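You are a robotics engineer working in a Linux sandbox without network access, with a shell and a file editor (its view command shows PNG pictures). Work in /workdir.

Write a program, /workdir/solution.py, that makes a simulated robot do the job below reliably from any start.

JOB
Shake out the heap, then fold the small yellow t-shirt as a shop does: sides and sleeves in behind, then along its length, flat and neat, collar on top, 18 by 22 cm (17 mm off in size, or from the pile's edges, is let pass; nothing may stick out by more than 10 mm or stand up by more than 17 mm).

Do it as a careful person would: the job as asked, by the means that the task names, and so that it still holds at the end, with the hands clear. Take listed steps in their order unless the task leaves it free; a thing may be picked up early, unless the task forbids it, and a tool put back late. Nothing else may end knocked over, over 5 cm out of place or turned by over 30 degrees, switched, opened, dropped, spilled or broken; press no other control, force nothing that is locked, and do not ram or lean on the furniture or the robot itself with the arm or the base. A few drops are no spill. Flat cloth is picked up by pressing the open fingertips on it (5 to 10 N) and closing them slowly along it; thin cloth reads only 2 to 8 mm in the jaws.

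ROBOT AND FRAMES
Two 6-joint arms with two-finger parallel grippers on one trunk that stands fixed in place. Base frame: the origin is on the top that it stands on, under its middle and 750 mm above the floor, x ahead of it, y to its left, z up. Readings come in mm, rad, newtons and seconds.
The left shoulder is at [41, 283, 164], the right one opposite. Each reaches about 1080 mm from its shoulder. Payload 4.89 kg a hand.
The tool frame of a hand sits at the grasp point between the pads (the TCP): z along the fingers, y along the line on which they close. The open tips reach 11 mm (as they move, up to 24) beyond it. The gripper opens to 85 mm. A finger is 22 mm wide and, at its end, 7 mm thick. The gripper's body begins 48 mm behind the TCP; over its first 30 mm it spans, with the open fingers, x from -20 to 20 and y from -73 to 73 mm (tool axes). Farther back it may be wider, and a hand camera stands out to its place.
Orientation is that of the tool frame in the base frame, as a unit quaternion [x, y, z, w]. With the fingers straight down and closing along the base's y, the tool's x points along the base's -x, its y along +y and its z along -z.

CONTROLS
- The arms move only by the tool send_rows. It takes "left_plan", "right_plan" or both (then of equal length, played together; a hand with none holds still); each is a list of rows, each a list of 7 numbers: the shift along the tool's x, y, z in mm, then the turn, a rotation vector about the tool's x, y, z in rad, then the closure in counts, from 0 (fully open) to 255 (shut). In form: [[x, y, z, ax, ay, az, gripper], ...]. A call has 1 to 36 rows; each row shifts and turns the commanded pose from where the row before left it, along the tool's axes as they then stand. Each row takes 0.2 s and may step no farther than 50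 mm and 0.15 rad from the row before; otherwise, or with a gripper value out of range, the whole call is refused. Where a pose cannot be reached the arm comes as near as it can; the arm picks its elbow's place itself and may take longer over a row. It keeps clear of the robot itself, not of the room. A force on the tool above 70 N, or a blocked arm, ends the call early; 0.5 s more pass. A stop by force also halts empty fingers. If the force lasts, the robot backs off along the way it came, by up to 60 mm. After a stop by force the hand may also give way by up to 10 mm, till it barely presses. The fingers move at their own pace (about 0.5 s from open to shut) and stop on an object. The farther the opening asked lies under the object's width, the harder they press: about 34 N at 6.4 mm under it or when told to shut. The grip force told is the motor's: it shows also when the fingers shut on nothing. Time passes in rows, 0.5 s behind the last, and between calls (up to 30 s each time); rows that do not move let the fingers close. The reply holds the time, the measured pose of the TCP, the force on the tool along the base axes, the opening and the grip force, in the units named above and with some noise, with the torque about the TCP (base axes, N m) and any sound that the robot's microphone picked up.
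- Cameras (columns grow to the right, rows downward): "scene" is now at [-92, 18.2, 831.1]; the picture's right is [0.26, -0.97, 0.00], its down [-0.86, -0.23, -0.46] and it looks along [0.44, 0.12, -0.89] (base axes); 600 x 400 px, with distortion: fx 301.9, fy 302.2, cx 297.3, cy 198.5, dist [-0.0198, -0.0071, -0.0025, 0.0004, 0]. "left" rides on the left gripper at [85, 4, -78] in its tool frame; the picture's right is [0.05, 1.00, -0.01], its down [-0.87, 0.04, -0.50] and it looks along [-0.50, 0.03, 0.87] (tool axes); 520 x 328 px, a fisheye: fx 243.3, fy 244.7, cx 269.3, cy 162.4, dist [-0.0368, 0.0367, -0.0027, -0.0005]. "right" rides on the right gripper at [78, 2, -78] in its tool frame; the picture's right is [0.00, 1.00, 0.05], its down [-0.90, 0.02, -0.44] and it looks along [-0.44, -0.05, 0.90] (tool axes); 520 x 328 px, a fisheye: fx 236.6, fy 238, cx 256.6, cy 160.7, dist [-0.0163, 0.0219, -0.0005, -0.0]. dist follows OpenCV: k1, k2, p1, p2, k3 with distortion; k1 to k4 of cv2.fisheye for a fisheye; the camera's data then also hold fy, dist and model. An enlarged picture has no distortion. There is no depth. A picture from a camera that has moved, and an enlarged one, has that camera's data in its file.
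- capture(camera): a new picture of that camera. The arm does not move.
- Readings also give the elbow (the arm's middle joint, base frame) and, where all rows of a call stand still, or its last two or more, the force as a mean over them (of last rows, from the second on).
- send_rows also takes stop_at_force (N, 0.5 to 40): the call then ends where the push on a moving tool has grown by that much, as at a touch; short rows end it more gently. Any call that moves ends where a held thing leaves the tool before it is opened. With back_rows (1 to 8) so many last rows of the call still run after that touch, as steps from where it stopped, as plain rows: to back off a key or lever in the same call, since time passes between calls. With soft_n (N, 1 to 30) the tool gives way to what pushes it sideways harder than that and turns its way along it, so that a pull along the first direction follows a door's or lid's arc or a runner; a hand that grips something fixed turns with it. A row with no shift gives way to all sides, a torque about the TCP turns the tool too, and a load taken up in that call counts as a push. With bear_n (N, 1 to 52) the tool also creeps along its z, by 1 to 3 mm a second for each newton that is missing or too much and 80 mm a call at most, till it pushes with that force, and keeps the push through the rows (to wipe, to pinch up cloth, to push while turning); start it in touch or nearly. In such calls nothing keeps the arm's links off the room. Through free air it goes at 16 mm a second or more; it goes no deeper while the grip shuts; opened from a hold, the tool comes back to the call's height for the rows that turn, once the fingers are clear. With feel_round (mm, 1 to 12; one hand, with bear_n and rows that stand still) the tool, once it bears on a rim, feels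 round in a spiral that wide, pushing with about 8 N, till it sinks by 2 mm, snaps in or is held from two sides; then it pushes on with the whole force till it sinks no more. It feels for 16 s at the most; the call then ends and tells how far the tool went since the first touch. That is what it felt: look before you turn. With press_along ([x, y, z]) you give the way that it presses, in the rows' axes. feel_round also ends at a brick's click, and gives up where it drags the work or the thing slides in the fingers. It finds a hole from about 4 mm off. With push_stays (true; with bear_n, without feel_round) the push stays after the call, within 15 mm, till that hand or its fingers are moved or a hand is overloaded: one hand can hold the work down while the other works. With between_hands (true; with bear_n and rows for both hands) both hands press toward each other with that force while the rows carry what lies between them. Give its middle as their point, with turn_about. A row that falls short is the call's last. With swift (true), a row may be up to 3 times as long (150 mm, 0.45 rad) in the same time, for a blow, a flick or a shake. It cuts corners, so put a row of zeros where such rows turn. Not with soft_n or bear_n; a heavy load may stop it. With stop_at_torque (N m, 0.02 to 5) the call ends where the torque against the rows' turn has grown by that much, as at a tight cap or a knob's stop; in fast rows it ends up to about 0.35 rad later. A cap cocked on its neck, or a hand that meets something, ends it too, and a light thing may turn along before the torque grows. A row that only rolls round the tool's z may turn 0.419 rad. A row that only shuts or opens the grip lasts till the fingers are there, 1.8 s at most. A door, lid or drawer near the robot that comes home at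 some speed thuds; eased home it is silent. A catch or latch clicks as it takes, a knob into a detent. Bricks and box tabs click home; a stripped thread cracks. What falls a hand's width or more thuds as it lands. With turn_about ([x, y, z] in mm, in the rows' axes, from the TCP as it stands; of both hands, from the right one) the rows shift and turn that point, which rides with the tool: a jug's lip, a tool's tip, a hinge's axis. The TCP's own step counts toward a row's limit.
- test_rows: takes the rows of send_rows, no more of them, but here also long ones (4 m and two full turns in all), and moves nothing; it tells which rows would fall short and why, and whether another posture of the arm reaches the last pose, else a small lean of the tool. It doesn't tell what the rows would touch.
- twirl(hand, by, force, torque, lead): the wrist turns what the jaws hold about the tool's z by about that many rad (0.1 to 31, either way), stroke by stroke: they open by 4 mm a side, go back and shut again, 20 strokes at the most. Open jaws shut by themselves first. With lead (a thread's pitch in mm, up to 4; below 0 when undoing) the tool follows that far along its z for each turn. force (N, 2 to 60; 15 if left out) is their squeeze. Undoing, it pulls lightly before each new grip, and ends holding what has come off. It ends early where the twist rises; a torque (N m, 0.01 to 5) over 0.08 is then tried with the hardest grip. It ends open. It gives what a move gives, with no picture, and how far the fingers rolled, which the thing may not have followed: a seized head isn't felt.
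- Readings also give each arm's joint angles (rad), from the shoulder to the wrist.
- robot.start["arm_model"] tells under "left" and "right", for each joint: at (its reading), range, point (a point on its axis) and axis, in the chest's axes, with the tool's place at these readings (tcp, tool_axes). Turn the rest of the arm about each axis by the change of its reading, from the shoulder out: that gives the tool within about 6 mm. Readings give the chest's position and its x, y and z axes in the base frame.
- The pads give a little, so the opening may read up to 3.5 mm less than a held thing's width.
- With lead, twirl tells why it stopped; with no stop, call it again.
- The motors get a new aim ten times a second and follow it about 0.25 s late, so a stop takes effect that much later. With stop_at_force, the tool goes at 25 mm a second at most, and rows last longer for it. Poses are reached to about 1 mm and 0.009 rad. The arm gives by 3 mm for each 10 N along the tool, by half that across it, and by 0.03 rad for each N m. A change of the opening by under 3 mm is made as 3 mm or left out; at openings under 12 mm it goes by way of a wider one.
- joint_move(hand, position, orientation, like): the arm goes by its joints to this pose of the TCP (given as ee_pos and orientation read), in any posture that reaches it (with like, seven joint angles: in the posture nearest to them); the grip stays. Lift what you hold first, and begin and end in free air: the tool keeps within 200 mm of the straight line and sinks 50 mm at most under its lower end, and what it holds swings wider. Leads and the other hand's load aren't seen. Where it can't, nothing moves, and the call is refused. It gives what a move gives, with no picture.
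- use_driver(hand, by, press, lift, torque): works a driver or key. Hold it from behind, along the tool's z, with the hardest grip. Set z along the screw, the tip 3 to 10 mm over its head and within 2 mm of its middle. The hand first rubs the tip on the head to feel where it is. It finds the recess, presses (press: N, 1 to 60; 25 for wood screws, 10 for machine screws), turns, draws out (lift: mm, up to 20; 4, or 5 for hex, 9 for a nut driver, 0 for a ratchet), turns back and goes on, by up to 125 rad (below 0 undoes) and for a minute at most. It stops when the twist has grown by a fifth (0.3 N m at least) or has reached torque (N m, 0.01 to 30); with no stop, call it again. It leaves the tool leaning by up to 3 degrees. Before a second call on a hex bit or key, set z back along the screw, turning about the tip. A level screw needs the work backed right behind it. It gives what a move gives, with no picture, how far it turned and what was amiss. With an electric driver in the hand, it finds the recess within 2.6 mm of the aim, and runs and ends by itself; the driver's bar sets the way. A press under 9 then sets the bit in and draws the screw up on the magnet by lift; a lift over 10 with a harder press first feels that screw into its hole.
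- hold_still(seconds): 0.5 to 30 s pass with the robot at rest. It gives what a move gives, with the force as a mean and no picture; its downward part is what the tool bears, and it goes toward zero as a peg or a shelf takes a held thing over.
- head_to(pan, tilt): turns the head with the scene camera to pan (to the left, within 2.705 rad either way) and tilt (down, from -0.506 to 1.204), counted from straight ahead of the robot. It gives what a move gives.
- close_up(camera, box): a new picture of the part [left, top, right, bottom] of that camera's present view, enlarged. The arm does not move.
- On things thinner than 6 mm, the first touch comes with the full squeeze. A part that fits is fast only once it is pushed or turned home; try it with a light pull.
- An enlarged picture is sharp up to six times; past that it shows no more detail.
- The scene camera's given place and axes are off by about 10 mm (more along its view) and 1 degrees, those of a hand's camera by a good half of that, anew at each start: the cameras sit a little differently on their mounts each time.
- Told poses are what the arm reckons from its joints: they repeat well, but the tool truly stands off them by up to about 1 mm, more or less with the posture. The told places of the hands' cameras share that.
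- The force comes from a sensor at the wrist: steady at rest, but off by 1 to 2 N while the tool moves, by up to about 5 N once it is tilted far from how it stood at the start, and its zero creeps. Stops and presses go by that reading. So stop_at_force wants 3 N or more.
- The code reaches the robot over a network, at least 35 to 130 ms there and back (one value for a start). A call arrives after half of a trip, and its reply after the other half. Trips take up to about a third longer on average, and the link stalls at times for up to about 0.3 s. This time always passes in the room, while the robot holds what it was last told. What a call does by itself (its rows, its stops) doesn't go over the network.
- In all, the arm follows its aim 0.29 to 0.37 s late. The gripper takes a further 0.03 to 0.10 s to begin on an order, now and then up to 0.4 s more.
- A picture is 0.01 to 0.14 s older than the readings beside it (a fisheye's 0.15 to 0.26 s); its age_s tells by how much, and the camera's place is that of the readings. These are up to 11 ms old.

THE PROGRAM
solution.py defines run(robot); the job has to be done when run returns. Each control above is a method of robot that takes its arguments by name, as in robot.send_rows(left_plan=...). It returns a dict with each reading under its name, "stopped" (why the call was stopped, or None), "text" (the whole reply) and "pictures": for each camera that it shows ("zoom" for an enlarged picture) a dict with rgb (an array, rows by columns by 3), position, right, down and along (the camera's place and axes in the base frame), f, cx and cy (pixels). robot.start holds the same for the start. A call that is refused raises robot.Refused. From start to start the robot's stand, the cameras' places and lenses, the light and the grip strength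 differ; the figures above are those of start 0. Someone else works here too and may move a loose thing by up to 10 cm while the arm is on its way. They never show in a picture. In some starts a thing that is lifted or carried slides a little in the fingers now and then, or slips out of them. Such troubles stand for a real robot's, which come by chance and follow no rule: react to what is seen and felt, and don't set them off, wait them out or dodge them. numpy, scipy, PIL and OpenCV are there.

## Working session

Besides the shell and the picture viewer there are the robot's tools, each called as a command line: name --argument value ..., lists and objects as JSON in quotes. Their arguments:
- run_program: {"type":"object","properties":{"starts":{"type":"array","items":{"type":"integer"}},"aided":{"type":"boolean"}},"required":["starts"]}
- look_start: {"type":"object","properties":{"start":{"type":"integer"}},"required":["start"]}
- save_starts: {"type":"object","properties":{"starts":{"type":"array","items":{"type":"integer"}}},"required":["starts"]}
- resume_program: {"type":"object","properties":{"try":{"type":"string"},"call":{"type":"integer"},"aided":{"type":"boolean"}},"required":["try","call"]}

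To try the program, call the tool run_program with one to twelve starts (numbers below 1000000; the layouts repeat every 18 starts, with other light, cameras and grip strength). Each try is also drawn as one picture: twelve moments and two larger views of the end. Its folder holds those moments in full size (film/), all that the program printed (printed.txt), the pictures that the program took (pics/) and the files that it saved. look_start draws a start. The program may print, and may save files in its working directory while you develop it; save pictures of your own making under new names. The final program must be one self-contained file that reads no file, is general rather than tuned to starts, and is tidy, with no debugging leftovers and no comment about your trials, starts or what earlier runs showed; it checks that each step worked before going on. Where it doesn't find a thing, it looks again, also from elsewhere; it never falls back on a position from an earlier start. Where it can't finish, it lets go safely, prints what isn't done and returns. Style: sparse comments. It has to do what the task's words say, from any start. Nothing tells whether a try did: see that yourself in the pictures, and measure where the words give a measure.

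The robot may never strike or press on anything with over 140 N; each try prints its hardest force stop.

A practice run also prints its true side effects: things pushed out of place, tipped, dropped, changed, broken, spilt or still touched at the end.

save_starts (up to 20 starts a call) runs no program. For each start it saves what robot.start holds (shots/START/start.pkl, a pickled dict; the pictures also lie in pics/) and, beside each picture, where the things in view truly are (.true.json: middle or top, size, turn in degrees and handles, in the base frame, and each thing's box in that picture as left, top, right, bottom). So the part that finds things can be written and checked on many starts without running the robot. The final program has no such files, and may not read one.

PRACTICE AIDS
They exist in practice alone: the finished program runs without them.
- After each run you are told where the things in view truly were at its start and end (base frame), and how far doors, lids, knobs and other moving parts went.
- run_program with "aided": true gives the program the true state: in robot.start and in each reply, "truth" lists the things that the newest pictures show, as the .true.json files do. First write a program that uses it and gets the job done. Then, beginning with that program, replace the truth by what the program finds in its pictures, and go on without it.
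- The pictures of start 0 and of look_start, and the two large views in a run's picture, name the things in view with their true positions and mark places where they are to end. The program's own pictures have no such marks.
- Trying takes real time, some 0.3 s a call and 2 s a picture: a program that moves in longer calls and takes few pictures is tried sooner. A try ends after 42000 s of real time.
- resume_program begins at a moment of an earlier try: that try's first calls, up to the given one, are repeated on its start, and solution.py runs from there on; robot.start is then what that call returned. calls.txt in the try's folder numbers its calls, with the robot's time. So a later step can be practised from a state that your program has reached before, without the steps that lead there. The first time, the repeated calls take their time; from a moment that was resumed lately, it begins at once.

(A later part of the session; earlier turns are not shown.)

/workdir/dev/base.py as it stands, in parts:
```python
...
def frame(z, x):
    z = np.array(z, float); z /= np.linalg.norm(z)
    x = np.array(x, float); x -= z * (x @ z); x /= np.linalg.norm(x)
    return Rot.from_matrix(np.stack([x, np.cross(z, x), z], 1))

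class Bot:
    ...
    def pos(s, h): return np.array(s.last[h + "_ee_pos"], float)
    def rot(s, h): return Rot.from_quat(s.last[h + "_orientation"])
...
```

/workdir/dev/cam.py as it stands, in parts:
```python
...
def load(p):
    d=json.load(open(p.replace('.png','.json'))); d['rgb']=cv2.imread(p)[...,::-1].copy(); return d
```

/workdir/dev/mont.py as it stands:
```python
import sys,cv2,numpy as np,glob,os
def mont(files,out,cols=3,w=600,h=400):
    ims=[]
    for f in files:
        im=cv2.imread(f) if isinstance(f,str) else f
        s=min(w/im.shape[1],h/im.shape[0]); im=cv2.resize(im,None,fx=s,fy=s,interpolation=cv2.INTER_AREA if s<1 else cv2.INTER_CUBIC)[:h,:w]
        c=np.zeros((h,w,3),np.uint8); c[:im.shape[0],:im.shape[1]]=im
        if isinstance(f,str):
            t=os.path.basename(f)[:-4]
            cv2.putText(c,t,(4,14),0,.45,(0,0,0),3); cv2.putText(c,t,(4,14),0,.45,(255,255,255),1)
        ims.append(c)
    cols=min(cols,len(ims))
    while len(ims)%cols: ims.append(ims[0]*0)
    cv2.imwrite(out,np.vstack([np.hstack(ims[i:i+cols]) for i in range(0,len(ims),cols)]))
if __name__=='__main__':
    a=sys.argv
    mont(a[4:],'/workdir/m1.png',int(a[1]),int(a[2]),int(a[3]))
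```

View /workdir/m1.png

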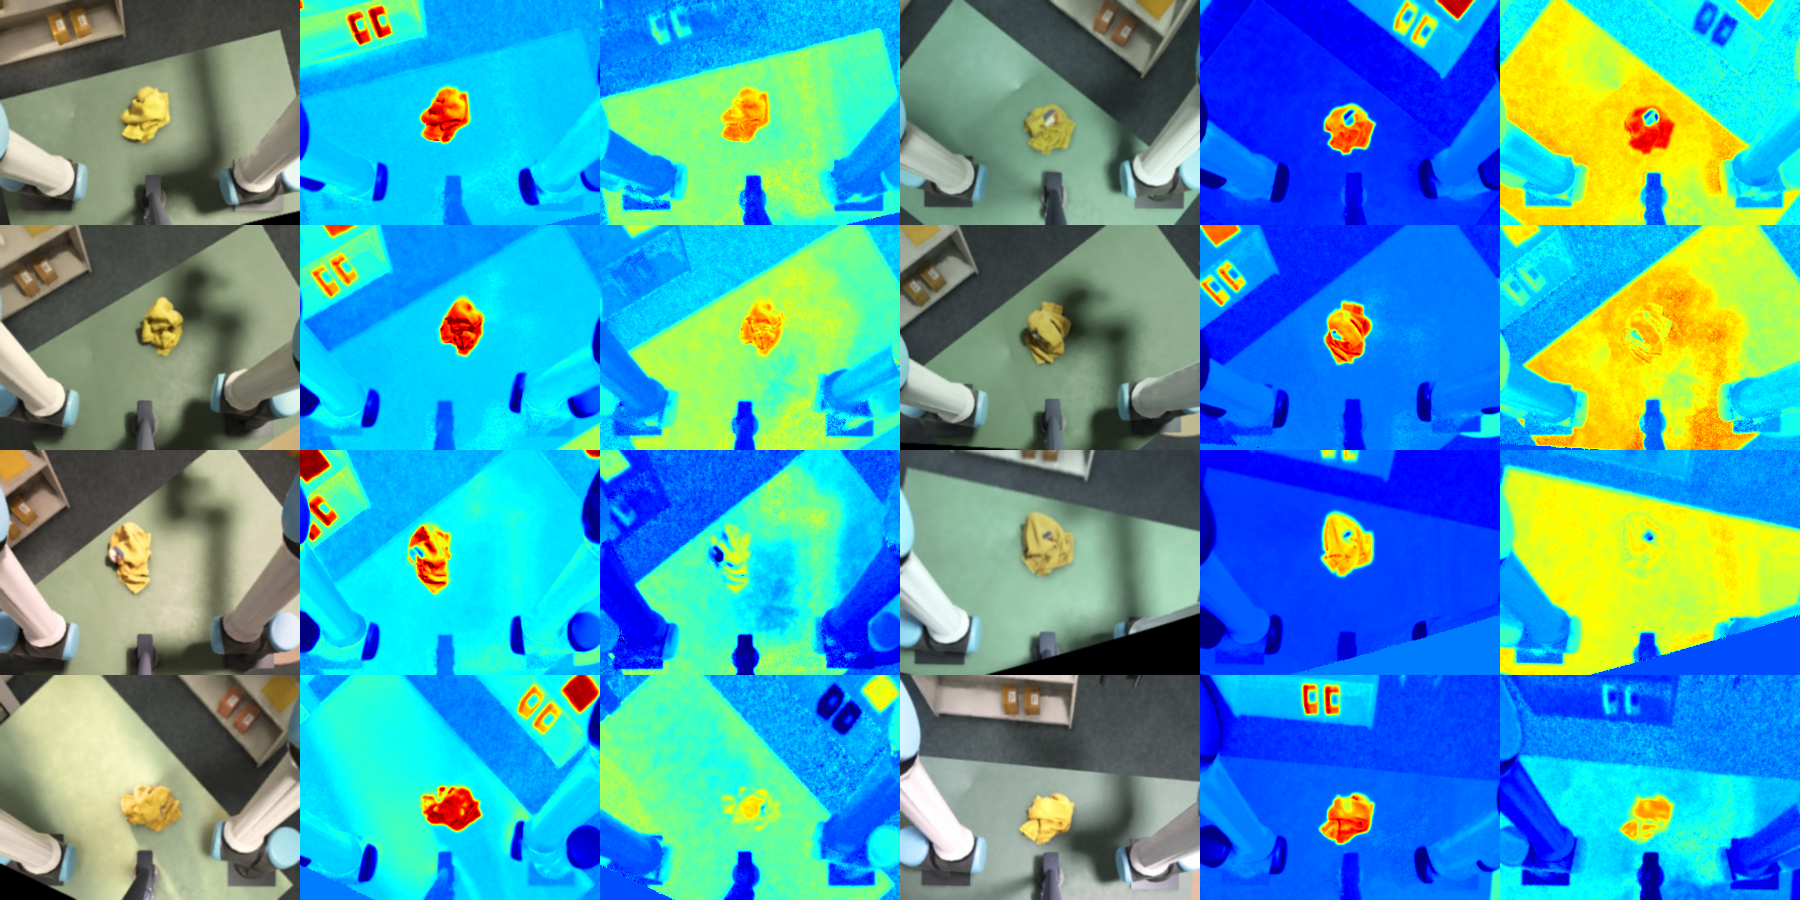

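save_starts --starts '[18,19,20,21,22,23,24,25,26,27,28,29,30,31,32,33,34,35,50,68]'

```text
shots/18: start.pkl, pics/000_scene.true.json, pics/000_right.true.json, pics/000_left.true.json
shots/19: start.pkl, pics/000_scene.true.json, pics/000_right.true.json, pics/000_left.true.json
shots/20: start.pkl, pics/000_scene.true.json, pics/000_right.true.json, pics/000_left.true.json
shots/21: start.pkl, pics/000_scene.true.json, pics/000_right.true.json, pics/000_left.true.json
shots/22: start.pkl, pics/000_scene.true.json, pics/000_right.true.json, pics/000_left.true.json
shots/23: start.pkl, pics/000_scene.true.json, pics/000_right.true.json, pics/000_left.true.json
shots/24: start.pkl, pics/000_scene.true.json, pics/000_right.true.json, pics/000_left.true.json
shots/25: start.pkl, pics/000_scene.true.json, pics/000_right.true.json, pics/000_left.true.json
shots/26: start.pkl, pics/000_scene.true.json, pics/000_right.true.json, pics/000_left.true.json
shots/27: start.pkl, pics/000_scene.true.json, pics/000_right.true.json, pics/000_left.true.json
shots/28: start.pkl, pics/000_scene.true.json, pics/000_right.true.json, pics/000_left.true.json
shots/29: start.pkl, pics/000_scene.true.json, pics/000_right.true.json, pics/000_left.true.json
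shots/30: start.pkl, pics/000_scene.true.json, pics/000_right.true.json, pics/000_left.true.json
shots/31: start.pkl, pics/000_scene.true.json, pics/000_right.true.json, pics/000_left.true.json
shots/32: start.pkl, pics/000_scene.true.json, pics/000_right.true.json, pics/000_left.true.json
shots/33: start.pkl, pics/000_scene.true.json, pics/000_right.true.json, pics/000_left.true.json
shots/34: start.pkl, pics/000_scene.true.json, pics/000_right.true.json, pics/000_left.true.json
shots/35: start.pkl, pics/000_scene.true.json, pics/000_right.true.json, pics/000_left.true.json
shots/50: start.pkl, pics/000_scene.true.json, pics/000_right.true.json, pics/000_left.true.json
shots/68: start.pkl, pics/000_scene.true.json, pics/000_right.true.json, pics/000_left.true.json
```

```bash
cd /workdir && cat > dev/a_core.py <<'E'
"""Shakes a heaped t-shirt out and folds it as a shop does."""
import cv2
import numpy as np
from scipy import ndimage
from scipy.optimize import least_squares
from scipy.spatial import cKDTree
from scipy.spatial.transform import Rotation as Rot

HANDS = ("left", "right")
OTHER = {"left": "right", "right": "left"}
SIDE = {"left": 1.0, "right": -1.0}
ROW_TIME = 0.2
FULL_OPENING = 85.0
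TIP = 24.0
UP = np.array([0.0, 0.0, 1.0])


class Setback(Exception):
    """A step did not work; the shirt is put down and looked at again."""


def unit(v):
    v = np.asarray(v, float)
    return v / max(np.linalg.norm(v), 1e-9)


def norm(v):
    return np.linalg.norm(v, axis=-1)


def perp(v):
    return np.array([-v[1], v[0]])


def heading(angle):
    return np.array([np.cos(angle), np.sin(angle)])


def angle_of(v):
    return float(np.arctan2(v[1], v[0]))


def wrap(angle, period=2 * np.pi):
    return (angle + period / 2) % period - period / 2


def at(xy, z):
    return np.array([xy[0], xy[1], z], float)


def down(yaw, lean=(0.0, 0.0)):
    """Fingers down, closing at right angles to `yaw`; `lean` (rad) swings the tips that way."""
    swing = Rot.from_rotvec([lean[1], -lean[0], 0.0])
    return swing * Rot.from_euler("z", yaw) * Rot.from_quat([0, 1, 0, 0])


# ---------------------------------------------------------------- arms

class Arm:
    JOINTS = [0, 1, 3, 4, 5, 6]

    def __init__(self, model, chest):
        self.home = np.array(model["at"])[self.JOINTS]
        self.range = np.array(model["range"])[self.JOINTS]
        self.point = np.array(model["point"])[self.JOINTS] + chest
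        self.axis = np.array([unit(model["axis"][j]) for j in self.JOINTS])
        self.tcp = np.array(model["tcp"]) + chest
        self.tool = np.array(model["tool_axes"]).T
        self.base = self.point[0, :2]

    def forward(self, q):
        turns = Rot.from_rotvec(self.axis * (q - self.home)[:, None]).as_matrix()
        R, t, points, axes = np.eye(3), np.zeros(3), [], []
        for p, a, r in zip(self.point, self.axis, turns):
            points.append(R @ p + t)
            axes.append(R @ a)
            t = t + R @ (p - r @ p)
            R = R @ r
        return R @ self.tcp + t, R @ self.tool, np.array(points), np.array(axes)

    def solve(self, p, rot, q):
        goal = rot.as_matrix()
        for _ in range(30):
            tcp, R, points, axes = self.forward(q)
            error = np.r_[(p - tcp) / 300, Rot.from_matrix(goal @ R.T).as_rotvec()]
            if np.abs(error).max() < 4e-3:
                return q
            J = np.vstack([np.cross(axes, tcp - points).T / 300, axes.T])
            step = np.linalg.solve(J.T @ J + 1e-3 * np.eye(6), J.T @ error)
            q = q + step * min(1.0, 0.6 / np.abs(step).max())
            q = np.clip(q, self.range[:, 0] + 0.06, self.range[:, 1] - 0.06)
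        return None


class Rig:
    """Moves the hands through poses given in the base frame."""

    def __init__(self, robot):
        self.robot = robot
        self.reading = robot.start
        chest = np.array(robot.start["chest position"])
        self.arm = {h: Arm(robot.start["arm_model"][h], chest) for h in HANDS}
        self.pos = {h: self.measured(h) for h in HANDS}
        self.rot = {h: self.measured_rot(h) for h in HANDS}
        self.opening = {h: min(self.width(h), FULL_OPENING) for h in HANDS}

    def measured(self, hand):
        return np.array(self.reading[hand + "_ee_pos"], float)

    def measured_rot(self, hand):
        return Rot.from_quat(self.reading[hand + "_orientation"])

    def force(self, hand):
        return np.array(self.reading.get(hand + "_mean force", self.reading[hand + "_ft_force"]), float)

    def width(self, hand):
        return self.reading[hand + "_width"]

    def joints(self, hand):
        return np.array(self.reading[hand + "_joint angles"])[Arm.JOINTS]

    def wait(self, seconds):
        self.reading = self.robot.hold_still(seconds=seconds)

    def rows(self, hand, poses):
        p0, r0, rows = self.pos[hand], self.rot[hand], []
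        for p, r, opening in poses:
            back = r0.inv()
            closure = np.clip(255 * (1 - opening / FULL_OPENING), 0, 255)
            rows.append([float(v) for v in (*back.apply(p - p0), *(back * r).as_rotvec(), round(closure))])
            p0, r0 = p, r
        return rows

    def play(self, paths, **options):
        """Sends one pose (place, turn, opening) a row; tells why the call was stopped, if it was."""
        count = len(next(iter(paths.values())))
        for first in range(0, count, 36):
            part = {h: path[first:first + 36] for h, path in paths.items()}
            plans = {h + "_plan": self.rows(h, poses) for h, poses in part.items()}
            self.reading = self.robot.send_rows(**plans, **options)
            stopped = self.reading["stopped"]
            for h, poses in part.items():
                self.pos[h], self.rot[h], self.opening[h] = poses[-1]
                if stopped or "bear_n" in options or norm(self.measured(h) - self.pos[h]) > 8:
                    self.pos[h] = self.measured(h)
                if (self.measured_rot(h).inv() * self.rot[h]).magnitude() > 0.04:
                    self.rot[h] = self.measured_rot(h)
            if stopped:
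                return stopped
        return None

    def path(self, ways, speed, spin, ramp):
        """Spreads waypoints (place, turn, opening; None keeps the last) over rows, easing in and out."""
        keys = {}
        for h, way in ways.items():
            keys[h] = [(self.pos[h], self.rot[h], self.opening[h])]
            for point in way:
                point = tuple(point) + (None,) * (3 - len(point))
                keys[h].append(tuple(old if new is None else new for old, new in zip(keys[h][-1], point)))
        spans = np.max([[max(norm(b[0] - a[0]) / speed, (a[1].inv() * b[1]).magnitude() / spin,
                             abs(b[2] - a[2]) / 150, 1e-3) for a, b in zip(k, k[1:])] for k in keys.values()], 0)
        marks = np.r_[0, np.cumsum(spans)]
        count = 1
        while True:
            middle = (np.arange(count) + 0.5) * ROW_TIME
            pace = np.minimum(1, np.minimum(middle, middle[::-1]) / max(ramp, 1e-3))
            if pace.sum() * ROW_TIME >= marks[-1] - 1e-6:
                break
            count += 1
        paths = {h: [] for h in ways}
        for t in np.cumsum(pace) / pace.sum() * marks[-1]:
            i = min(np.searchsorted(marks, t, "right") - 1, len(spans) - 1)
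            s = min((t - marks[i]) / spans[i], 1.0)
            for h, k in keys.items():
                (p0, r0, w0), (p1, r1, w1) = k[i], k[i + 1]
                turn = r0 * Rot.from_rotvec(s * (r0.inv() * r1).as_rotvec())
                paths[h].append((p0 + s * (p1 - p0), turn, w0 + s * (w1 - w0)))
        return paths

    def go(self, ways, speed=240.0, spin=0.72, ramp=0.3, **options):
        paths = self.path(ways, speed, spin, ramp)
        if speed > 249 or spin > 0.749:
            options["swift"] = True
        stopped = self.play(paths, **options)
        if "stop_at_force" in options:
            return stopped
        if stopped:
            raise Setback(stopped)
        for h, path in paths.items():
            if norm(self.measured(h) - path[-1][0]) > 15:
                raise Setback(f"the {h} hand fell short of its aim")
        return None


# ---------------------------------------------------------------- pictures

def project(pic, points):
    d = np.asarray(points, float) - pic["position"]
    depth = np.maximum(d @ pic["along"], 1e-6)
    a, b = d @ pic["right"] / depth, d @ pic["down"] / depth
    k = pic.get("dist")
    if k is not None and pic.get("model") == "fisheye":
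        r = np.hypot(a, b) + 1e-12
        t = np.arctan(r)
        gain = t * (1 + k[0] * t ** 2 + k[1] * t ** 4 + k[2] * t ** 6 + k[3] * t ** 8) / r
        a, b = a * gain, b * gain
    elif k is not None:
        r2 = np.minimum(a * a + b * b, 3.0)
        gain = 1 + k[0] * r2 + k[1] * r2 ** 2 + k[4] * r2 ** 3
        a, b = (a * gain + 2 * k[2] * a * b + k[3] * (r2 + 2 * a * a),
                b * gain + k[2] * (r2 + 2 * b * b) + 2 * k[3] * a * b)
    return np.stack([pic["f"] * a + pic["cx"], pic.get("fy", pic["f"]) * b + pic["cy"]], -1)


def ray(pic, pixels):
    """Sight lines of an enlarged (undistorted) picture."""
    pixels = np.asarray(pixels, float)
    a = (pixels[..., :1] - pic["cx"]) / pic["f"]
    b = (pixels[..., 1:] - pic["cy"]) / pic.get("fy", pic["f"])
    return pic["along"] + a * pic["right"] + b * pic["down"]


def on_plane(pic, pixels, point, normal=UP):
    d = ray(pic, pixels)
    return pic["position"] + d * (((point - pic["position"]) @ normal) / (d @ normal))[..., None]


class Grid:
    """A map of the table seen from above: x grows upward, y to the left."""

    def __init__(self, cell, x=(-250.0, 900.0), y=(-700.0, 700.0)):
        self.cell = cell
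        self.corner = np.array([x[1], y[1]])
        self.xy = np.stack(np.meshgrid(np.arange(x[1], x[0], -cell), np.arange(y[1], y[0], -cell),
                                       indexing="ij"), -1)
        self.shape = self.xy.shape[:2]

    def pixel(self, xy):
        return ((self.corner - np.asarray(xy)[..., :2]) / self.cell)[..., ::-1]

    def place(self, pixels):
        return self.corner - np.asarray(pixels, float)[..., ::-1] * self.cell

    def view(self, pic, z):
        uv = project(pic, np.dstack([self.xy, np.full(self.shape, z)])).astype(np.float32)
        return cv2.remap(np.ascontiguousarray(pic["rgb"]), uv[..., 0], uv[..., 1], cv2.INTER_LINEAR)

    def sample(self, field, xy):
        uv = self.pixel(xy)
        flat = uv.reshape(-1, 2)
        return ndimage.map_coordinates(field, [flat[:, 1], flat[:, 0]], order=1, mode="nearest").reshape(uv.shape[:-1])

    def fill(self, polygon):
        mask = np.zeros(self.shape, np.uint8)
        cv2.fillPoly(mask, [np.round(self.pixel(polygon) * 16).astype(np.int32)], 1, shift=4)
        return mask > 0

    def depth(self, mask):
        """Distance to the mask's edge in mm, negative outside."""
        inside = cv2.distanceTransform(mask.astype(np.uint8), cv2.DIST_L2, 5)
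        outside = cv2.distanceTransform((~mask).astype(np.uint8), cv2.DIST_L2, 5)
        return np.where(mask, inside - 0.5, 0.5 - outside) * self.cell

    def outline(self, mask):
        contours, _ = cv2.findContours(mask.astype(np.uint8), cv2.RETR_EXTERNAL, cv2.CHAIN_APPROX_NONE)
        return self.place(max(contours, key=cv2.contourArea)[:, 0])


def channels(rgb, blur):
    return cv2.split(cv2.GaussianBlur(rgb.astype(np.float32), (0, 0), blur) + 6)


def yellowness(rgb, blur=0.7):
    r, _, b = channels(rgb, blur)
    return (r - b) / (r + b)


def greenness(rgb, blur=1.5):
    r, g, b = channels(rgb, blur)
    return (2 * g - r - b) / (2 * g + r + b)


def disc(radius):
    return cv2.getStructuringElement(cv2.MORPH_ELLIPSE, (2 * int(radius) + 1,) * 2)


def opened(mask, radius):
    return cv2.morphologyEx(mask.astype(np.uint8), cv2.MORPH_OPEN, disc(radius)) > 0


def closed(mask, radius):
    return cv2.morphologyEx(mask.astype(np.uint8), cv2.MORPH_CLOSE, disc(radius)) > 0


def main_blob(mask, within):
    """The connected part of the mask that covers most of `within`."""
    labels, count = ndimage.label(mask)
    sizes = np.bincount(labels[within], minlength=count + 1)
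    sizes[0] = 0
    return (labels == sizes.argmax()) & (sizes.max() > 0)


def find_table(pic, z):
    """The table top as a convex polygon, and its yellowness."""
    grid = Grid(4.0)
    rgb = grid.view(pic, z)
    green, yellow, seen = greenness(rgb), yellowness(rgb), rgb.any(2)
    reach = norm(grid.xy)
    near = seen & (reach > 90) & (reach < 260)
    tone = np.median(yellow[near])
    cloth = yellow > tone + 0.22
    level = np.median(green[near & ~cloth])
    floor = np.percentile(green[seen & ~cloth & (grid.xy[..., 0] > 300)], 20)
    top = (green > floor + 0.55 * (level - floor)) & seen & (yellow > tone - 0.1)
    top = main_blob(opened(closed(opened(top | cloth, 2), 2), 9), near)
    return cv2.convexHull(grid.outline(top).astype(np.float32))[:, 0].astype(float), tone
E
python3 -c "
import sys,glob,pickle; sys.path.insert(0,'dev')
from a_core import *
from mont import mont
ims=[]
g=Grid(4.)
for f in sorted(glob.glob('shots/*/start.pkl'),key=lambda s:int(s.split('/')[1])):
    p=pickle.load(open(f,'rb'))['pictures']['scene']
    poly,tone=find_table(p,0)
    im=g.view(p,0)[...,::-1].copy()
    cv2.polylines(im,[g.pixel(poly).astype(np.int32)],True,(0,0,255),2)
    m=yellowness(g.view(p,0))>tone+.22
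    cv2.drawContours(im,cv2.findContours(m.astype(np.uint8),1,1)[0],-1,(255,0,0),1)
    cv2.putText(im,f.split('/')[1],(5,20),0,.7,(255,255,255),2)
    ims.append(im)
mont(ims,'m1.png',8,240,197)
"
```

```text
(no output)
```

View /workdir/m1.png

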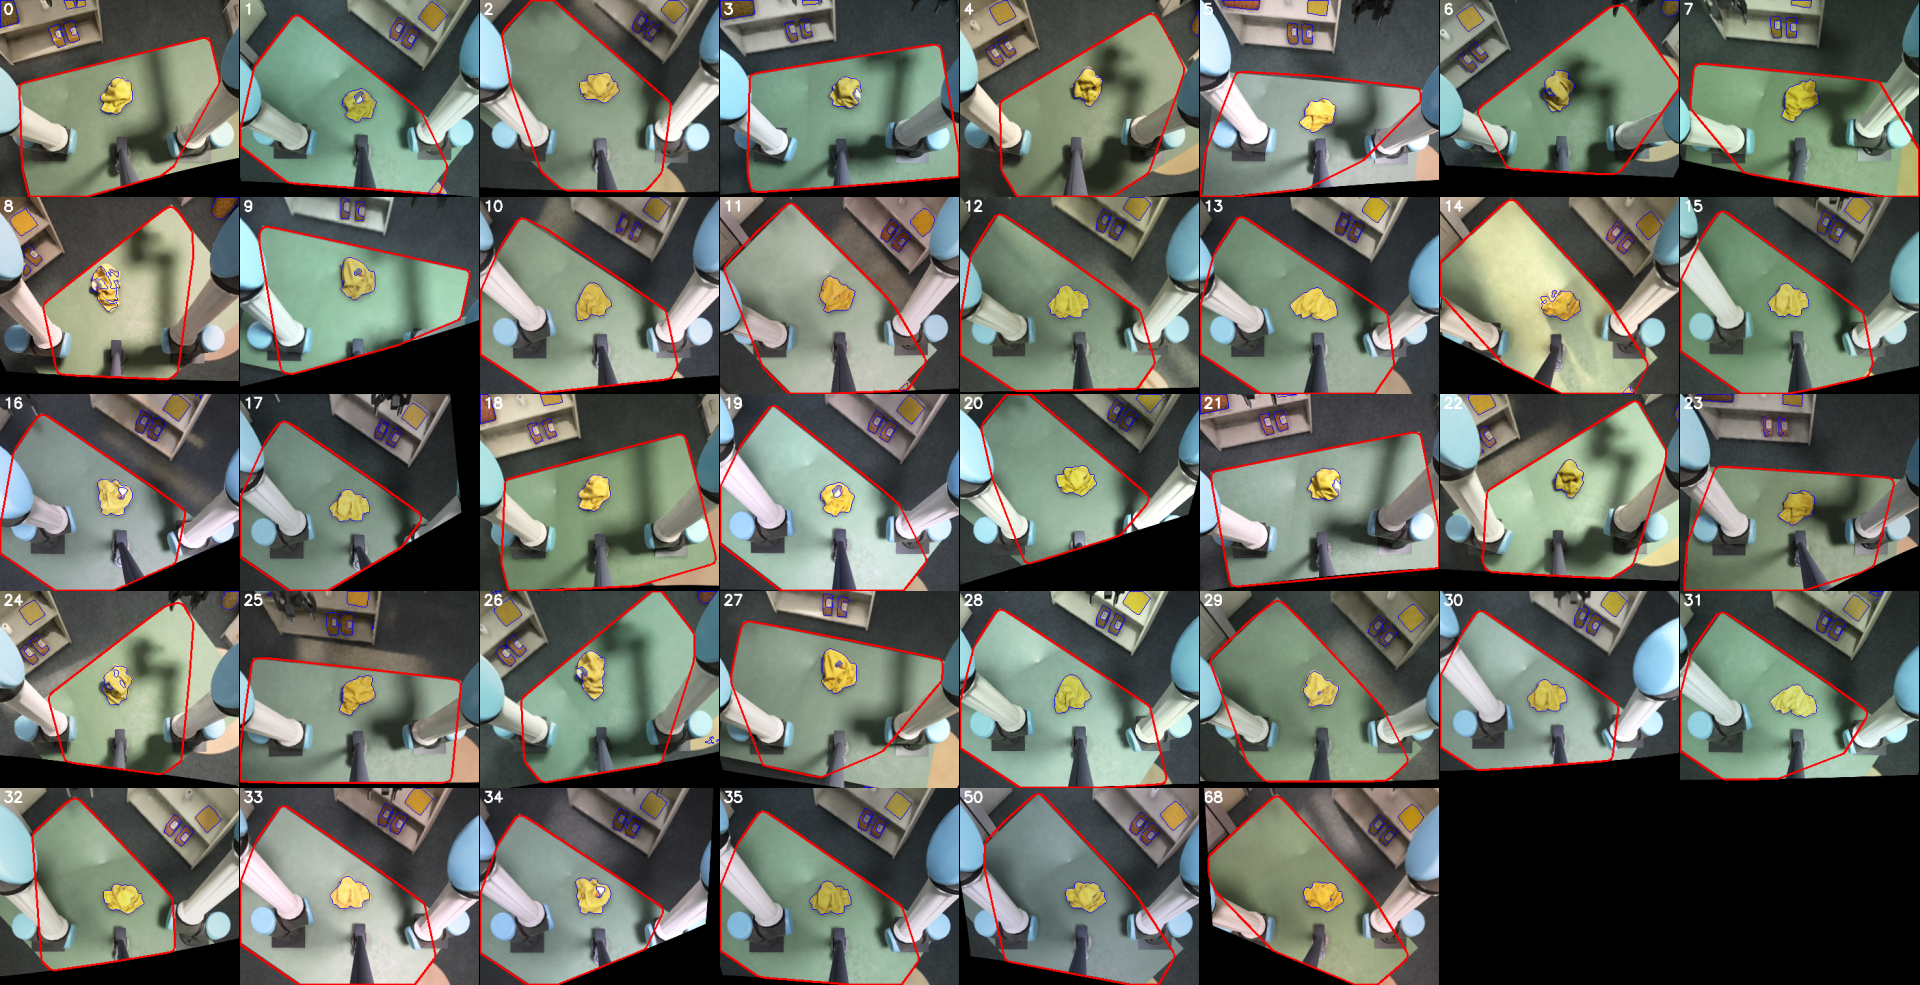

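```bash
cd /workdir && cat > dev/dbg.py <<'E'

import time, pickle, traceback
_T0 = time.time()
_RIG = []
def log(*a):
    def f(v):
        if isinstance(v, np.ndarray): return np.round(v, 1).tolist()
        if isinstance(v, (float, np.floating)): return round(float(v), 2)
        return v
    with open("log.txt", "a") as o:
        print("[%5.1f|%4d]" % (_RIG[0].reading["clock"] if _RIG else 0, time.time() - _T0), *map(f, a), file=o)
def status(tag):
    r = _RIG[0].reading
    log(tag, *["%s %s F%s w%s" % (h[0], r[h + "_ee_pos"], r[h + "_ft_force"], r[h + "_width"]) for h in HANDS], (r["stopped"] or "")[:40])
E
cat > dev/e3.py <<'E'
def truth(robot, box=None):
    r = robot.close_up(camera="scene", box=box or [90, 120, 510, 400])
    t = r["truth"][0]; log("truth", t["own_corners"], t["neck"], t["lies_open"], t["top_z"], t["centre"])
    return t
def yaw_for(rig, h, xy, a):
    nat = angle_of(xy[:2] - rig.arm[h].base)
    return nat + wrap(a - nat, np.pi)
def pinch(rig, spots, zt, opening):
    rig.go({h: [(at(xy, zt + 130), down(y), opening), (at(xy, zt + TIP + 14),)] for h, (xy, y) in spots.items()}, speed=380, spin=1.6)
    status("above")
    rig.go({h: [(at(xy, zt + TIP + 0.5),)] for h, (xy, y) in spots.items()}, speed=40, ramp=0)
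    status("down")
    rig.go({h: [(None, None, opening), (None, None, 0)] for h in spots}, ramp=0, bear_n=7) if 0 else None
    rig.play({h: [(rig.pos[h], rig.rot[h], w) for w in [opening] + list(np.linspace(opening, 0, 7)[1:])] for h in spots}, bear_n=7)
    status("pinched")
def shake(rig, hands, d, n=2):
    d = np.array(d, float)
    rig.play({h: [(rig.pos[h] + s * d, rig.rot[h], 0) for s in [1, 1, 0, 0] * n] for h in hands}, swift=True); status("shaken")
def stretch(rig, most):
    u = unit(rig.pos["left"] - rig.pos["right"]); d = norm(rig.pos["left"] - rig.pos["right"])
    rig.go({h: [(rig.pos[h] + SIDE[h] * u * (most - d) / 2,)] for h in HANDS}, speed=25, ramp=0, stop_at_force=3.5)
    status("stretched %.0f" % norm(rig.pos["left"] - rig.pos["right"]))
def run(robot):
    try: main(robot)
    except Exception: log(traceback.format_exc()); status("fail")
def main(robot):
    rig = Rig(robot); _RIG.append(rig)
    t = robot.start["truth"][0]; c = np.array(t["centre"]); oc = np.array(t["own_corners"])
    zt = oc[:, 2].min() - 1
    robot.head_to(pan=0, tilt=0.87)
    pic = robot.capture(camera="scene")["pictures"]["scene"]
    # calibration pictures
    rig.go({h: [(at([c[0] - 40, c[1] + SIDE[h] * 200], 70), down(0, (-0.45, 0)), 0)] for h in HANDS}, speed=380, spin=1.6); status("cal")
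    for h in HANDS:
        u, v = project(pic, rig.pos[h])
        r = robot.close_up(camera="scene", box=[int(u - 51), int(v - 34), int(u + 51), int(v + 34)])
        log("keys", list(r))
    pickle.dump({k: v for k, v in rig.reading.items() if k != "pictures"}, open("cal.pkl", "wb"))
    robot.capture(camera="left")
    k = 2 + np.argmax(norm(oc[2:, :2] - c[:2]))
    inward = unit(c[:2] - oc[k, :2]); g = oc[k, :2] + 15 * inward
    h = "left" if g[1] > c[1] else "right"; o = OTHER[h]
    rig.go({x: [(at(rig.pos[x][:2] + [60, SIDE[x] * 80 * (x == o)], 200), down(0), 40)] for x in HANDS}, speed=380, spin=1.6)
    pinch(rig, {h: (g, yaw_for(rig, h, g, angle_of(inward)))}, zt, 40)
    X = c[0] - 30
    T = np.array([X, -SIDE[h] * 90])
    rad = unit(T - rig.arm[h].base)
    rig.go({h: [(rig.pos[h] + [0, 0, 150],), (at(T, 720), down(angle_of(rad), rad * 0.9))], o: [(at([X + 50, SIDE[o] * 330], 200),), (None,)]}); status("lifted")
    truth(robot, [30, 20, 570, 380])
    shake(rig, [h], [0, 0, -90])
    t = truth(robot, [30, 20, 570, 380])
    rig.wait(1.0); t = truth(robot, [30, 20, 570, 380])
    oc = np.array(t["own_corners"]); k2 = oc[:, 2].argmin(); L = norm(rig.pos[h] - oc[k2]); log("first", k, "lowest", k2, L)
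    rig.go({h: [(at(T, zt + L - 30),), (at(T + [0, SIDE[h] * 360], zt + L - 290), down(-SIDE[h] * 1.57))]}); status("laid")
    t = truth(robot); oc = np.array(t["own_corners"])
    inward = unit(rig.pos[h][:2] - oc[k2, :2]); g = oc[k2, :2] + 22 * inward
    pinch(rig, {o: (g, yaw_for(rig, o, g, angle_of(inward)))}, zt, 40)
    rig.go({x: [(at([X, SIDE[x] * (L - 130) / 2], 480), down(-SIDE[x] * 1.57))] for x in HANDS}); status("up")
    stretch(rig, L + 10)
    truth(robot, [30, 20, 570, 380])
    rig.go({x: [(rig.pos[x] - [0, SIDE[x] * 8, 0],)] for x in HANDS})
    shake(rig, HANDS, [0, 0, -90])
    t = truth(robot, [30, 20, 570, 380]); oc = np.array(t["own_corners"])
    drop = 480 - oc[:, 2].min()
    ys = {x: rig.pos[x][1] for x in HANDS}
    rig.go({x: [(at([170, ys[x]], zt + drop + 20),), (at([170, ys[x]], zt + drop - 30),), (at([170 + drop - 40, ys[x]], zt + 40),)] for x in HANDS}, speed=200); status("laid2")
    rig.go({x: [(None, None, 40), (at([450, SIDE[x] * 400], 250),)] for x in HANDS}, speed=300)
    truth(robot)
E
cat dev/a_core.py dev/dbg.py dev/e3.py > solution.py
```

```text
(no output)
```

run_program --starts '[0,2,3,9]' --aided true

```text
start 0: the program ran to its end; ended at 46 s after 30 calls; force stops 0; side effects: none; picture: runs/006_start0/film.png
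truly, at the start (base frame, mm): small yellow t-shirt middle [333.0, 21.0, 22.0], its own corners (two of the hem, then the upper outer ends) [[409.0, 45.0, -8.0], [341.0, 18.0, -9.0], [262.0, 104.0, -9.0], [405.0, -40.0, -9.0]], the middle of its top edge [247.0, 22.0, -5.0], 21% lying open
truly, at the end (base frame, mm): small yellow t-shirt middle [357.0, -61.0, 3.0], its own corners (two of the hem, then the upper outer ends) [[362.0, -248.0, -8.0], [370.0, -142.0, -8.0], [442.0, 160.0, 19.0], [198.0, -171.0, -2.0]], the middle of its top edge [247.0, 72.0, -8.0], 54% lying open

start 2: the program ran to its end; ended at 71 s after 30 calls; force stops 0; side effects: none; picture: runs/006_start2/film.png
truly, at the start (base frame, mm): small yellow t-shirt middle [384.0, 10.0, 27.0], its own corners (two of the hem, then the upper outer ends) [[448.0, -37.0, -4.0], [387.0, 2.0, -4.0], [410.0, 117.0, -4.0], [376.0, -84.0, -4.0]], the middle of its top edge [335.0, 81.0, 0.0], 21% lying open
truly, at the end (base frame, mm): small yellow t-shirt middle [373.0, -80.0, 4.0], its own corners (two of the hem, then the upper outer ends) [[148.0, -156.0, -4.0], [215.0, 118.0, 8.0], [514.0, 107.0, 3.0], [393.0, -242.0, -4.0]], the middle of its top edge [438.0, -118.0, 0.0], 72% lying open

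start 3: the program ran to its end; ended at 55 s after 30 calls; force stops 0; side effects: none; picture: runs/006_start3/film.png
truly, at the start (base frame, mm): small yellow t-shirt middle [361.0, -33.0, 29.0], its own corners (two of the hem, then the upper outer ends) [[410.0, -25.0, -1.0], [398.0, -14.0, -1.0], [306.0, 44.0, -1.0], [446.0, -38.0, -1.0]], the middle of its top edge [346.0, -34.0, 3.0], 18% lying open
truly, at the end (base frame, mm): small yellow t-shirt middle [255.0, 43.0, 14.0], its own corners (two of the hem, then the upper outer ends) [[212.0, 124.0, -1.0], [241.0, 118.0, 3.0], [293.0, 198.0, 8.0], [316.0, -201.0, 14.0]], the middle of its top edge [167.0, -4.0, -1.0], 35% lying open

start 9: the program ran to its end; ended at 58 s after 30 calls; force stops 0; side effects: none; picture: runs/006_start9/film.png
truly, at the start (base frame, mm): small yellow t-shirt middle [420.0, 11.0, 25.0], its own corners (two of the hem, then the upper outer ends) [[497.0, 19.0, -3.0], [438.0, 34.0, -3.0], [376.0, 88.0, -3.0], [469.0, -80.0, -4.0]], the middle of its top edge [327.0, 19.0, 1.0], 21% lying open
truly, at the end (base frame, mm): small yellow t-shirt middle [350.0, -26.0, 3.0], its own corners (two of the hem, then the upper outer ends) [[299.0, -2.0, -3.0], [439.0, 227.0, 0.0], [155.0, 80.0, 7.0], [449.0, -216.0, 5.0]], the middle of its top edge [238.0, -156.0, -3.0], 64% lying open
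```

```bash
cd /workdir; cat runs/006_start0/log.txt runs/006_start2/log.txt | cut -c1-200; tail -n1 runs/006_start{3,9}/log.txt; ls runs/006_start0/pics | grep png | tr '\n' ' '; python3 dev/mont.py 4 480 320 $(for k in 4 6 7 9; do for s in 0 2 3 9; do ls runs/006_start$s/pics/*zoom.png | sed -n ${k}p; done; done)
```

```text
[  3.5|   3] cal l [292.8, 221.1, 69.7] F[0.6, 0.4, -0.9] w0.0 r [292.9, -178.3, 69.6] F[-0.6, 0.4, -0.6] w0.0 
[  3.5|   4] keys ['stopped', 'text', '5.72 times; it has an f, cx and cy of its own', 'truth', 'pictures']
[  3.5|   4] keys ['stopped', 'text', '5.74 times; it has an f, cx and cy of its own', 'truth', 'pictures']
[  7.2|  12] above l [271.8, 92.2, 27.6] F[0.2, -0.1, 0.5] w39.6 r [353.0, -259.3, 199.8] F[-0.1, 0.1, -0.4] w40.7 
[  8.3|  22] down l [271.8, 92.3, 15.2] F[0.2, 0.1, 3.7] w40.0 r [353.0, -259.1, 199.8] F[0.2, 0.2, 0.0] w40.7 
[ 11.4|  60] pinched l [271.9, 92.2, 17.0] F[-0.9, -0.8, 6.5] w4.4 r [353.0, -259.1, 199.9] F[0.1, 0.1, -0.1] w40.7 
[ 15.5| 108] lifted l [301.8, -89.6, 717.1] F[1.5, 0.7, 0.9] w4.4 r [353.3, -329.1, 200.0] F[-0.3, 0.7, 0.1] w40.7 
[ 15.5| 110] truth [[277.0, -90.0, 313.0], [367.0, -223.0, 463.0], [306.0, -96.0, 697.0], [356.0, -157.0, 324.0]] [328.0, -54.0, 539.0] 0.12 730.0 [324.0, -136.0, 511.0]
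[ 17.9| 136] shaken l [301.5, -89.6, 717.3] F[1.7, 0.9, 0.8] w4.4 r [353.3, -329.2, 199.9] F[-0.2, 0.6, 0.6] w40.7 
[ 17.9| 138] truth [[281.0, -64.0, 314.0], [337.0, -219.0, 455.0], [306.0, -96.0, 697.0], [355.0, -142.0, 323.0]] [328.0, -46.0, 542.0] 0.13 730.0 [321.0, -126.0, 510.0]
[ 19.6| 154] truth [[284.0, -72.0, 312.0], [340.0, -223.0, 456.0], [306.0, -96.0, 697.0], [361.0, -147.0, 323.0]] [331.0, -47.0, 541.0] 0.13 730.0 [324.0, -129.0, 510.0]
[ 19.6| 154] first 2 lowest 0 408.84
[ 24.1| 196] laid l [303.6, 271.3, 105.9] F[0.2, -1.1, -0.2] w4.4 r [353.4, -329.4, 199.9] F[-0.6, 0.1, 0.3] w40.7 
[ 24.1| 198] truth [[279.0, -51.0, -8.0], [380.0, -6.0, 24.0], [304.0, 283.0, 87.0], [357.0, -122.0, -5.0]] [351.0, 106.0, 2.0] 0.37 102.0 [325.0, 59.0, 19.0]
[ 26.5| 217] above l [303.6, 271.2, 106.0] F[0.0, -0.8, 0.0] w4.4 r [280.8, -28.2, 27.8] F[-0.3, 0.2, 0.7] w40.7 
[ 27.6| 229] down l [303.6, 271.1, 106.0] F[0.3, -0.6, -0.2] w4.4 r [281.0, -28.0, 17.6] F[-1.0, -0.3, 10.3] w41.1 
[ 30.1| 263] pinched l [303.6, 271.1, 106.0] F[0.5, -0.7, -0.2] w4.4 r [281.7, -27.9, 20.2] F[0.4, 0.3, 5.9] w7.7 
[ 33.2| 300] up l [302.6, 140.3, 477.2] F[0.0, 0.2, -0.8] w4.4 r [302.4, -139.4, 477.7] F[-0.4, 0.0, -0.5] w7.7 
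[ 35.6| 326] stretched 347 l [302.6, 173.6, 477.3] F[0.2, -1.9, -0.4] w4.4 r [301.9, -173.2, 477.4] F[-0.3, 2.8, -0.6] w7.7 stopped in row 9 (right hand): the force
[ 35.6| 327] truth [[307.0, -222.0, 397.0], [339.0, -132.0, 386.0], [303.0, 185.0, 458.0], [329.0, -170.0, 199.0]] [335.0, 66.0, 275.0] 0.18 475.0 [309.0, -52.0, 387.0]
[ 38.8| 362] shaken l [302.9, 165.7, 477.0] F[0.2, -0.3, -0.7] w4.4 r [301.8, -165.7, 477.4] F[-0.8, 0.6, -0.3] w7.7 
[ 38.8| 363] truth [[308.0, -216.0, 397.0], [337.0, -130.0, 382.0], [303.0, 177.0, 458.0], [333.0, -172.0, 198.0]] [336.0, 66.0, 271.0] 0.19 476.0 [309.0, -50.0, 383.0]
[ 43.0| 411] laid2 l [412.6, 167.0, 30.5] F[-0.7, -0.8, -0.2] w4.4 r [411.6, -166.4, 31.1] F[-1.0, 0.9, 1.8] w7.7 
[ 46.1| 441] truth [[362.0, -248.0, -8.0], [370.0, -142.0, -8.0], [442.0, 160.0, 18.0], [198.0, -171.0, -2.0]] [247.0, 72.0, -8.0] 0.54 45.0 [357.0, -61.0, 3.0]
[  3.6|   3] cal l [343.6, 209.9, 70.4] F[0.2, -1.0, 0.8] w0.0 r [343.5, -190.6, 69.8] F[0.8, -0.3, 0.8] w0.0 
[  3.6|   4] keys ['stopped', 'text', '5.78 times; it has an f, cx and cy of its own', 'truth', 'pictures']
[  3.6|   4] keys ['stopped', 'text', '5.79 times; it has an f, cx and cy of its own', 'truth', 'pictures']
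[  7.9|  12] above l [405.9, 101.7, 33.1] F[0.0, 0.0, 0.4] w39.5 r [403.7, -270.2, 199.6] F[0.4, 0.5, -0.9] w40.3 
[  9.0|  21] down l [405.9, 102.1, 20.6] F[0.2, -0.3, 2.6] w39.9 r [403.7, -270.1, 199.6] F[0.2, 0.4, -1.2] w40.3 
[ 16.4| 112] pinched l [405.9, 102.4, 21.7] F[-1.6, -0.1, 8.4] w8.4 r [403.7, -270.2, 199.7] F[0.0, 0.5, -0.7] w40.3 
[ 20.5| 161] lifted l [354.2, -90.2, 718.2] F[-0.2, -0.2, -1.6] w4.9 r [404.0, -330.0, 199.7] F[0.4, 0.1, -0.4] w40.3 
[ 20.5| 162] truth [[395.0, -71.0, 291.0], [303.0, -219.0, 447.0], [356.0, -93.0, 695.0], [375.0, -165.0, 305.0]] [434.0, -79.0, 536.0] 0.11 729.0 [365.0, -137.0, 499.0]
[ 22.9| 185] shaken l [353.8, -89.5, 717.8] F[-0.1, -0.8, -1.7] w4.9 r [404.0, -329.8, 199.7] F[0.5, -0.2, -0.5] w40.3 
[ 22.9| 186] truth [[377.0, -46.0, 292.0], [303.0, -175.0, 434.0], [356.0, -92.0, 695.0], [386.0, -149.0, 302.0]] [433.0, -67.0, 536.0] 0.1 728.0 [369.0, -128.0, 497.0]
[ 24.6| 200] truth [[376.0, -53.0, 290.0], [299.0, -173.0, 435.0], [356.0, -92.0, 695.0], [383.0, -157.0, 303.0]] [431.0, -69.0, 535.0] 0.11 728.0 [368.0, -131.0, 497.0]
[ 24.6| 200] first 2 lowest 0 432.15
[ 29.0| 243] laid l [353.5, 269.5, 135.1] F[-0.1, -0.9, -0.1] w4.9 r [404.0, -329.9, 199.7] F[0.2, 0.2, -0.8] w40.3 
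[ 29.0| 244] truth [[381.0, -18.0, -4.0], [278.0, -6.0, 11.0], [354.0, 285.0, 118.0], [386.0, -133.0, -3.0]] [434.0, 103.0, -3.0] 0.34 130.0 [345.0, 60.0, 31.0]
[ 31.5| 272] above l [353.9, 269.5, 135.3] F[0.0, -0.9, 0.0] w4.9 r [378.8, 4.0, 33.2] F[-0.5, -0.3, 1.6] w40.3 
[ 32.7| 287] down l [353.8, 269.5, 135.4] F[-0.1, -0.8, 0.1] w4.9 r [379.2, 4.6, 24.0] F[-1.7, 1.1, 11.1] w43.3 
[ 50.0| 521] pinched l [353.8, 269.5, 135.3] F[0.0, -0.9, -0.2] w4.9 r [379.7, 4.4, 24.8] F[0.9, 1.2, 7.6] w3.4 
[ 53.2| 554] up l [354.0, 151.3, 477.4] F[0.1, -0.7, -0.5] w4.9 r [353.3, -151.0, 477.4] F[0.4, 0.0, 0.1] w3.0 
[ 54.8| 571] stretched 329 l [353.6, 164.8, 476.9] F[-0.2, -2.6, -0.7] w4.9 r [352.8, -164.0, 477.7] F[0.2, 2.5, -0.6] w3.0 stopped in row 5 (left hand): the force 
[ 54.8| 572] truth [[337.0, -154.0, 145.0], [342.0, 114.0, 170.0], [354.0, 180.0, 460.0], [380.0, -232.0, 369.0]] [384.0, -72.0, 407.0] 0.16 471.0 [351.0, -46.0, 356.0]
[ 58.1| 606] shaken l [353.9, 156.6, 477.5] F[0.0, -0.7, -0.3] w4.9 r [353.2, -156.2, 477.1] F[0.5, 0.4, -0.8] w3.0 
[ 58.1| 607] truth [[337.0, -158.0, 141.0], [342.0, 118.0, 165.0], [354.0, 172.0, 461.0], [385.0, -226.0, 370.0]] [381.0, -73.0, 397.0] 0.15 472.0 [351.0, -45.0, 352.0]
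[ 62.8| 653] laid2 l [468.1, 156.9, 35.5] F[-0.5, -0.9, 0.3] w4.9 r [469.1, -156.8, 35.2] F[-0.8, 1.0, -0.3] w3.0 
[ 70.5| 701] truth [[148.0, -156.0, -4.0], [215.0, 118.0, 8.0], [514.0, 107.0, 3.0], [393.0, -242.0, -4.0]] [438.0, -118.0, 0.0] 0.72 49.0 [373.0, -80.0, 4.0]
==> runs/006_start3/log.txt <==
[ 55.2| 544] truth [[212.0, 124.0, -1.0], [241.0, 118.0, 3.0], [293.0, 198.0, 8.0], [316.0, -201.0, 14.0]] [167.0, -4.0, -1.0] 0.35 52.0 [255.0, 43.0, 14.0]

==> runs/006_start9/log.txt <==
[ 58.2| 635] truth [[299.0, -2.0, -3.0], [439.0, 227.0, 0.0], [155.0, 80.0, 7.0], [449.0, -216.0, 5.0]] [238.0, -156.0, -3.0] 0.64 26.0 [350.0, -26.0, 3.0]
000_left.png 000_right.png 000_scene.png 002_scene.png 004_zoom.png 005_zoom.png 006_left.png 014_zoom.png 016_zoom.png 018_zoom.png 021_zoom.png 029_zoom.png 032_zoom.png 036_zoom.png 
```

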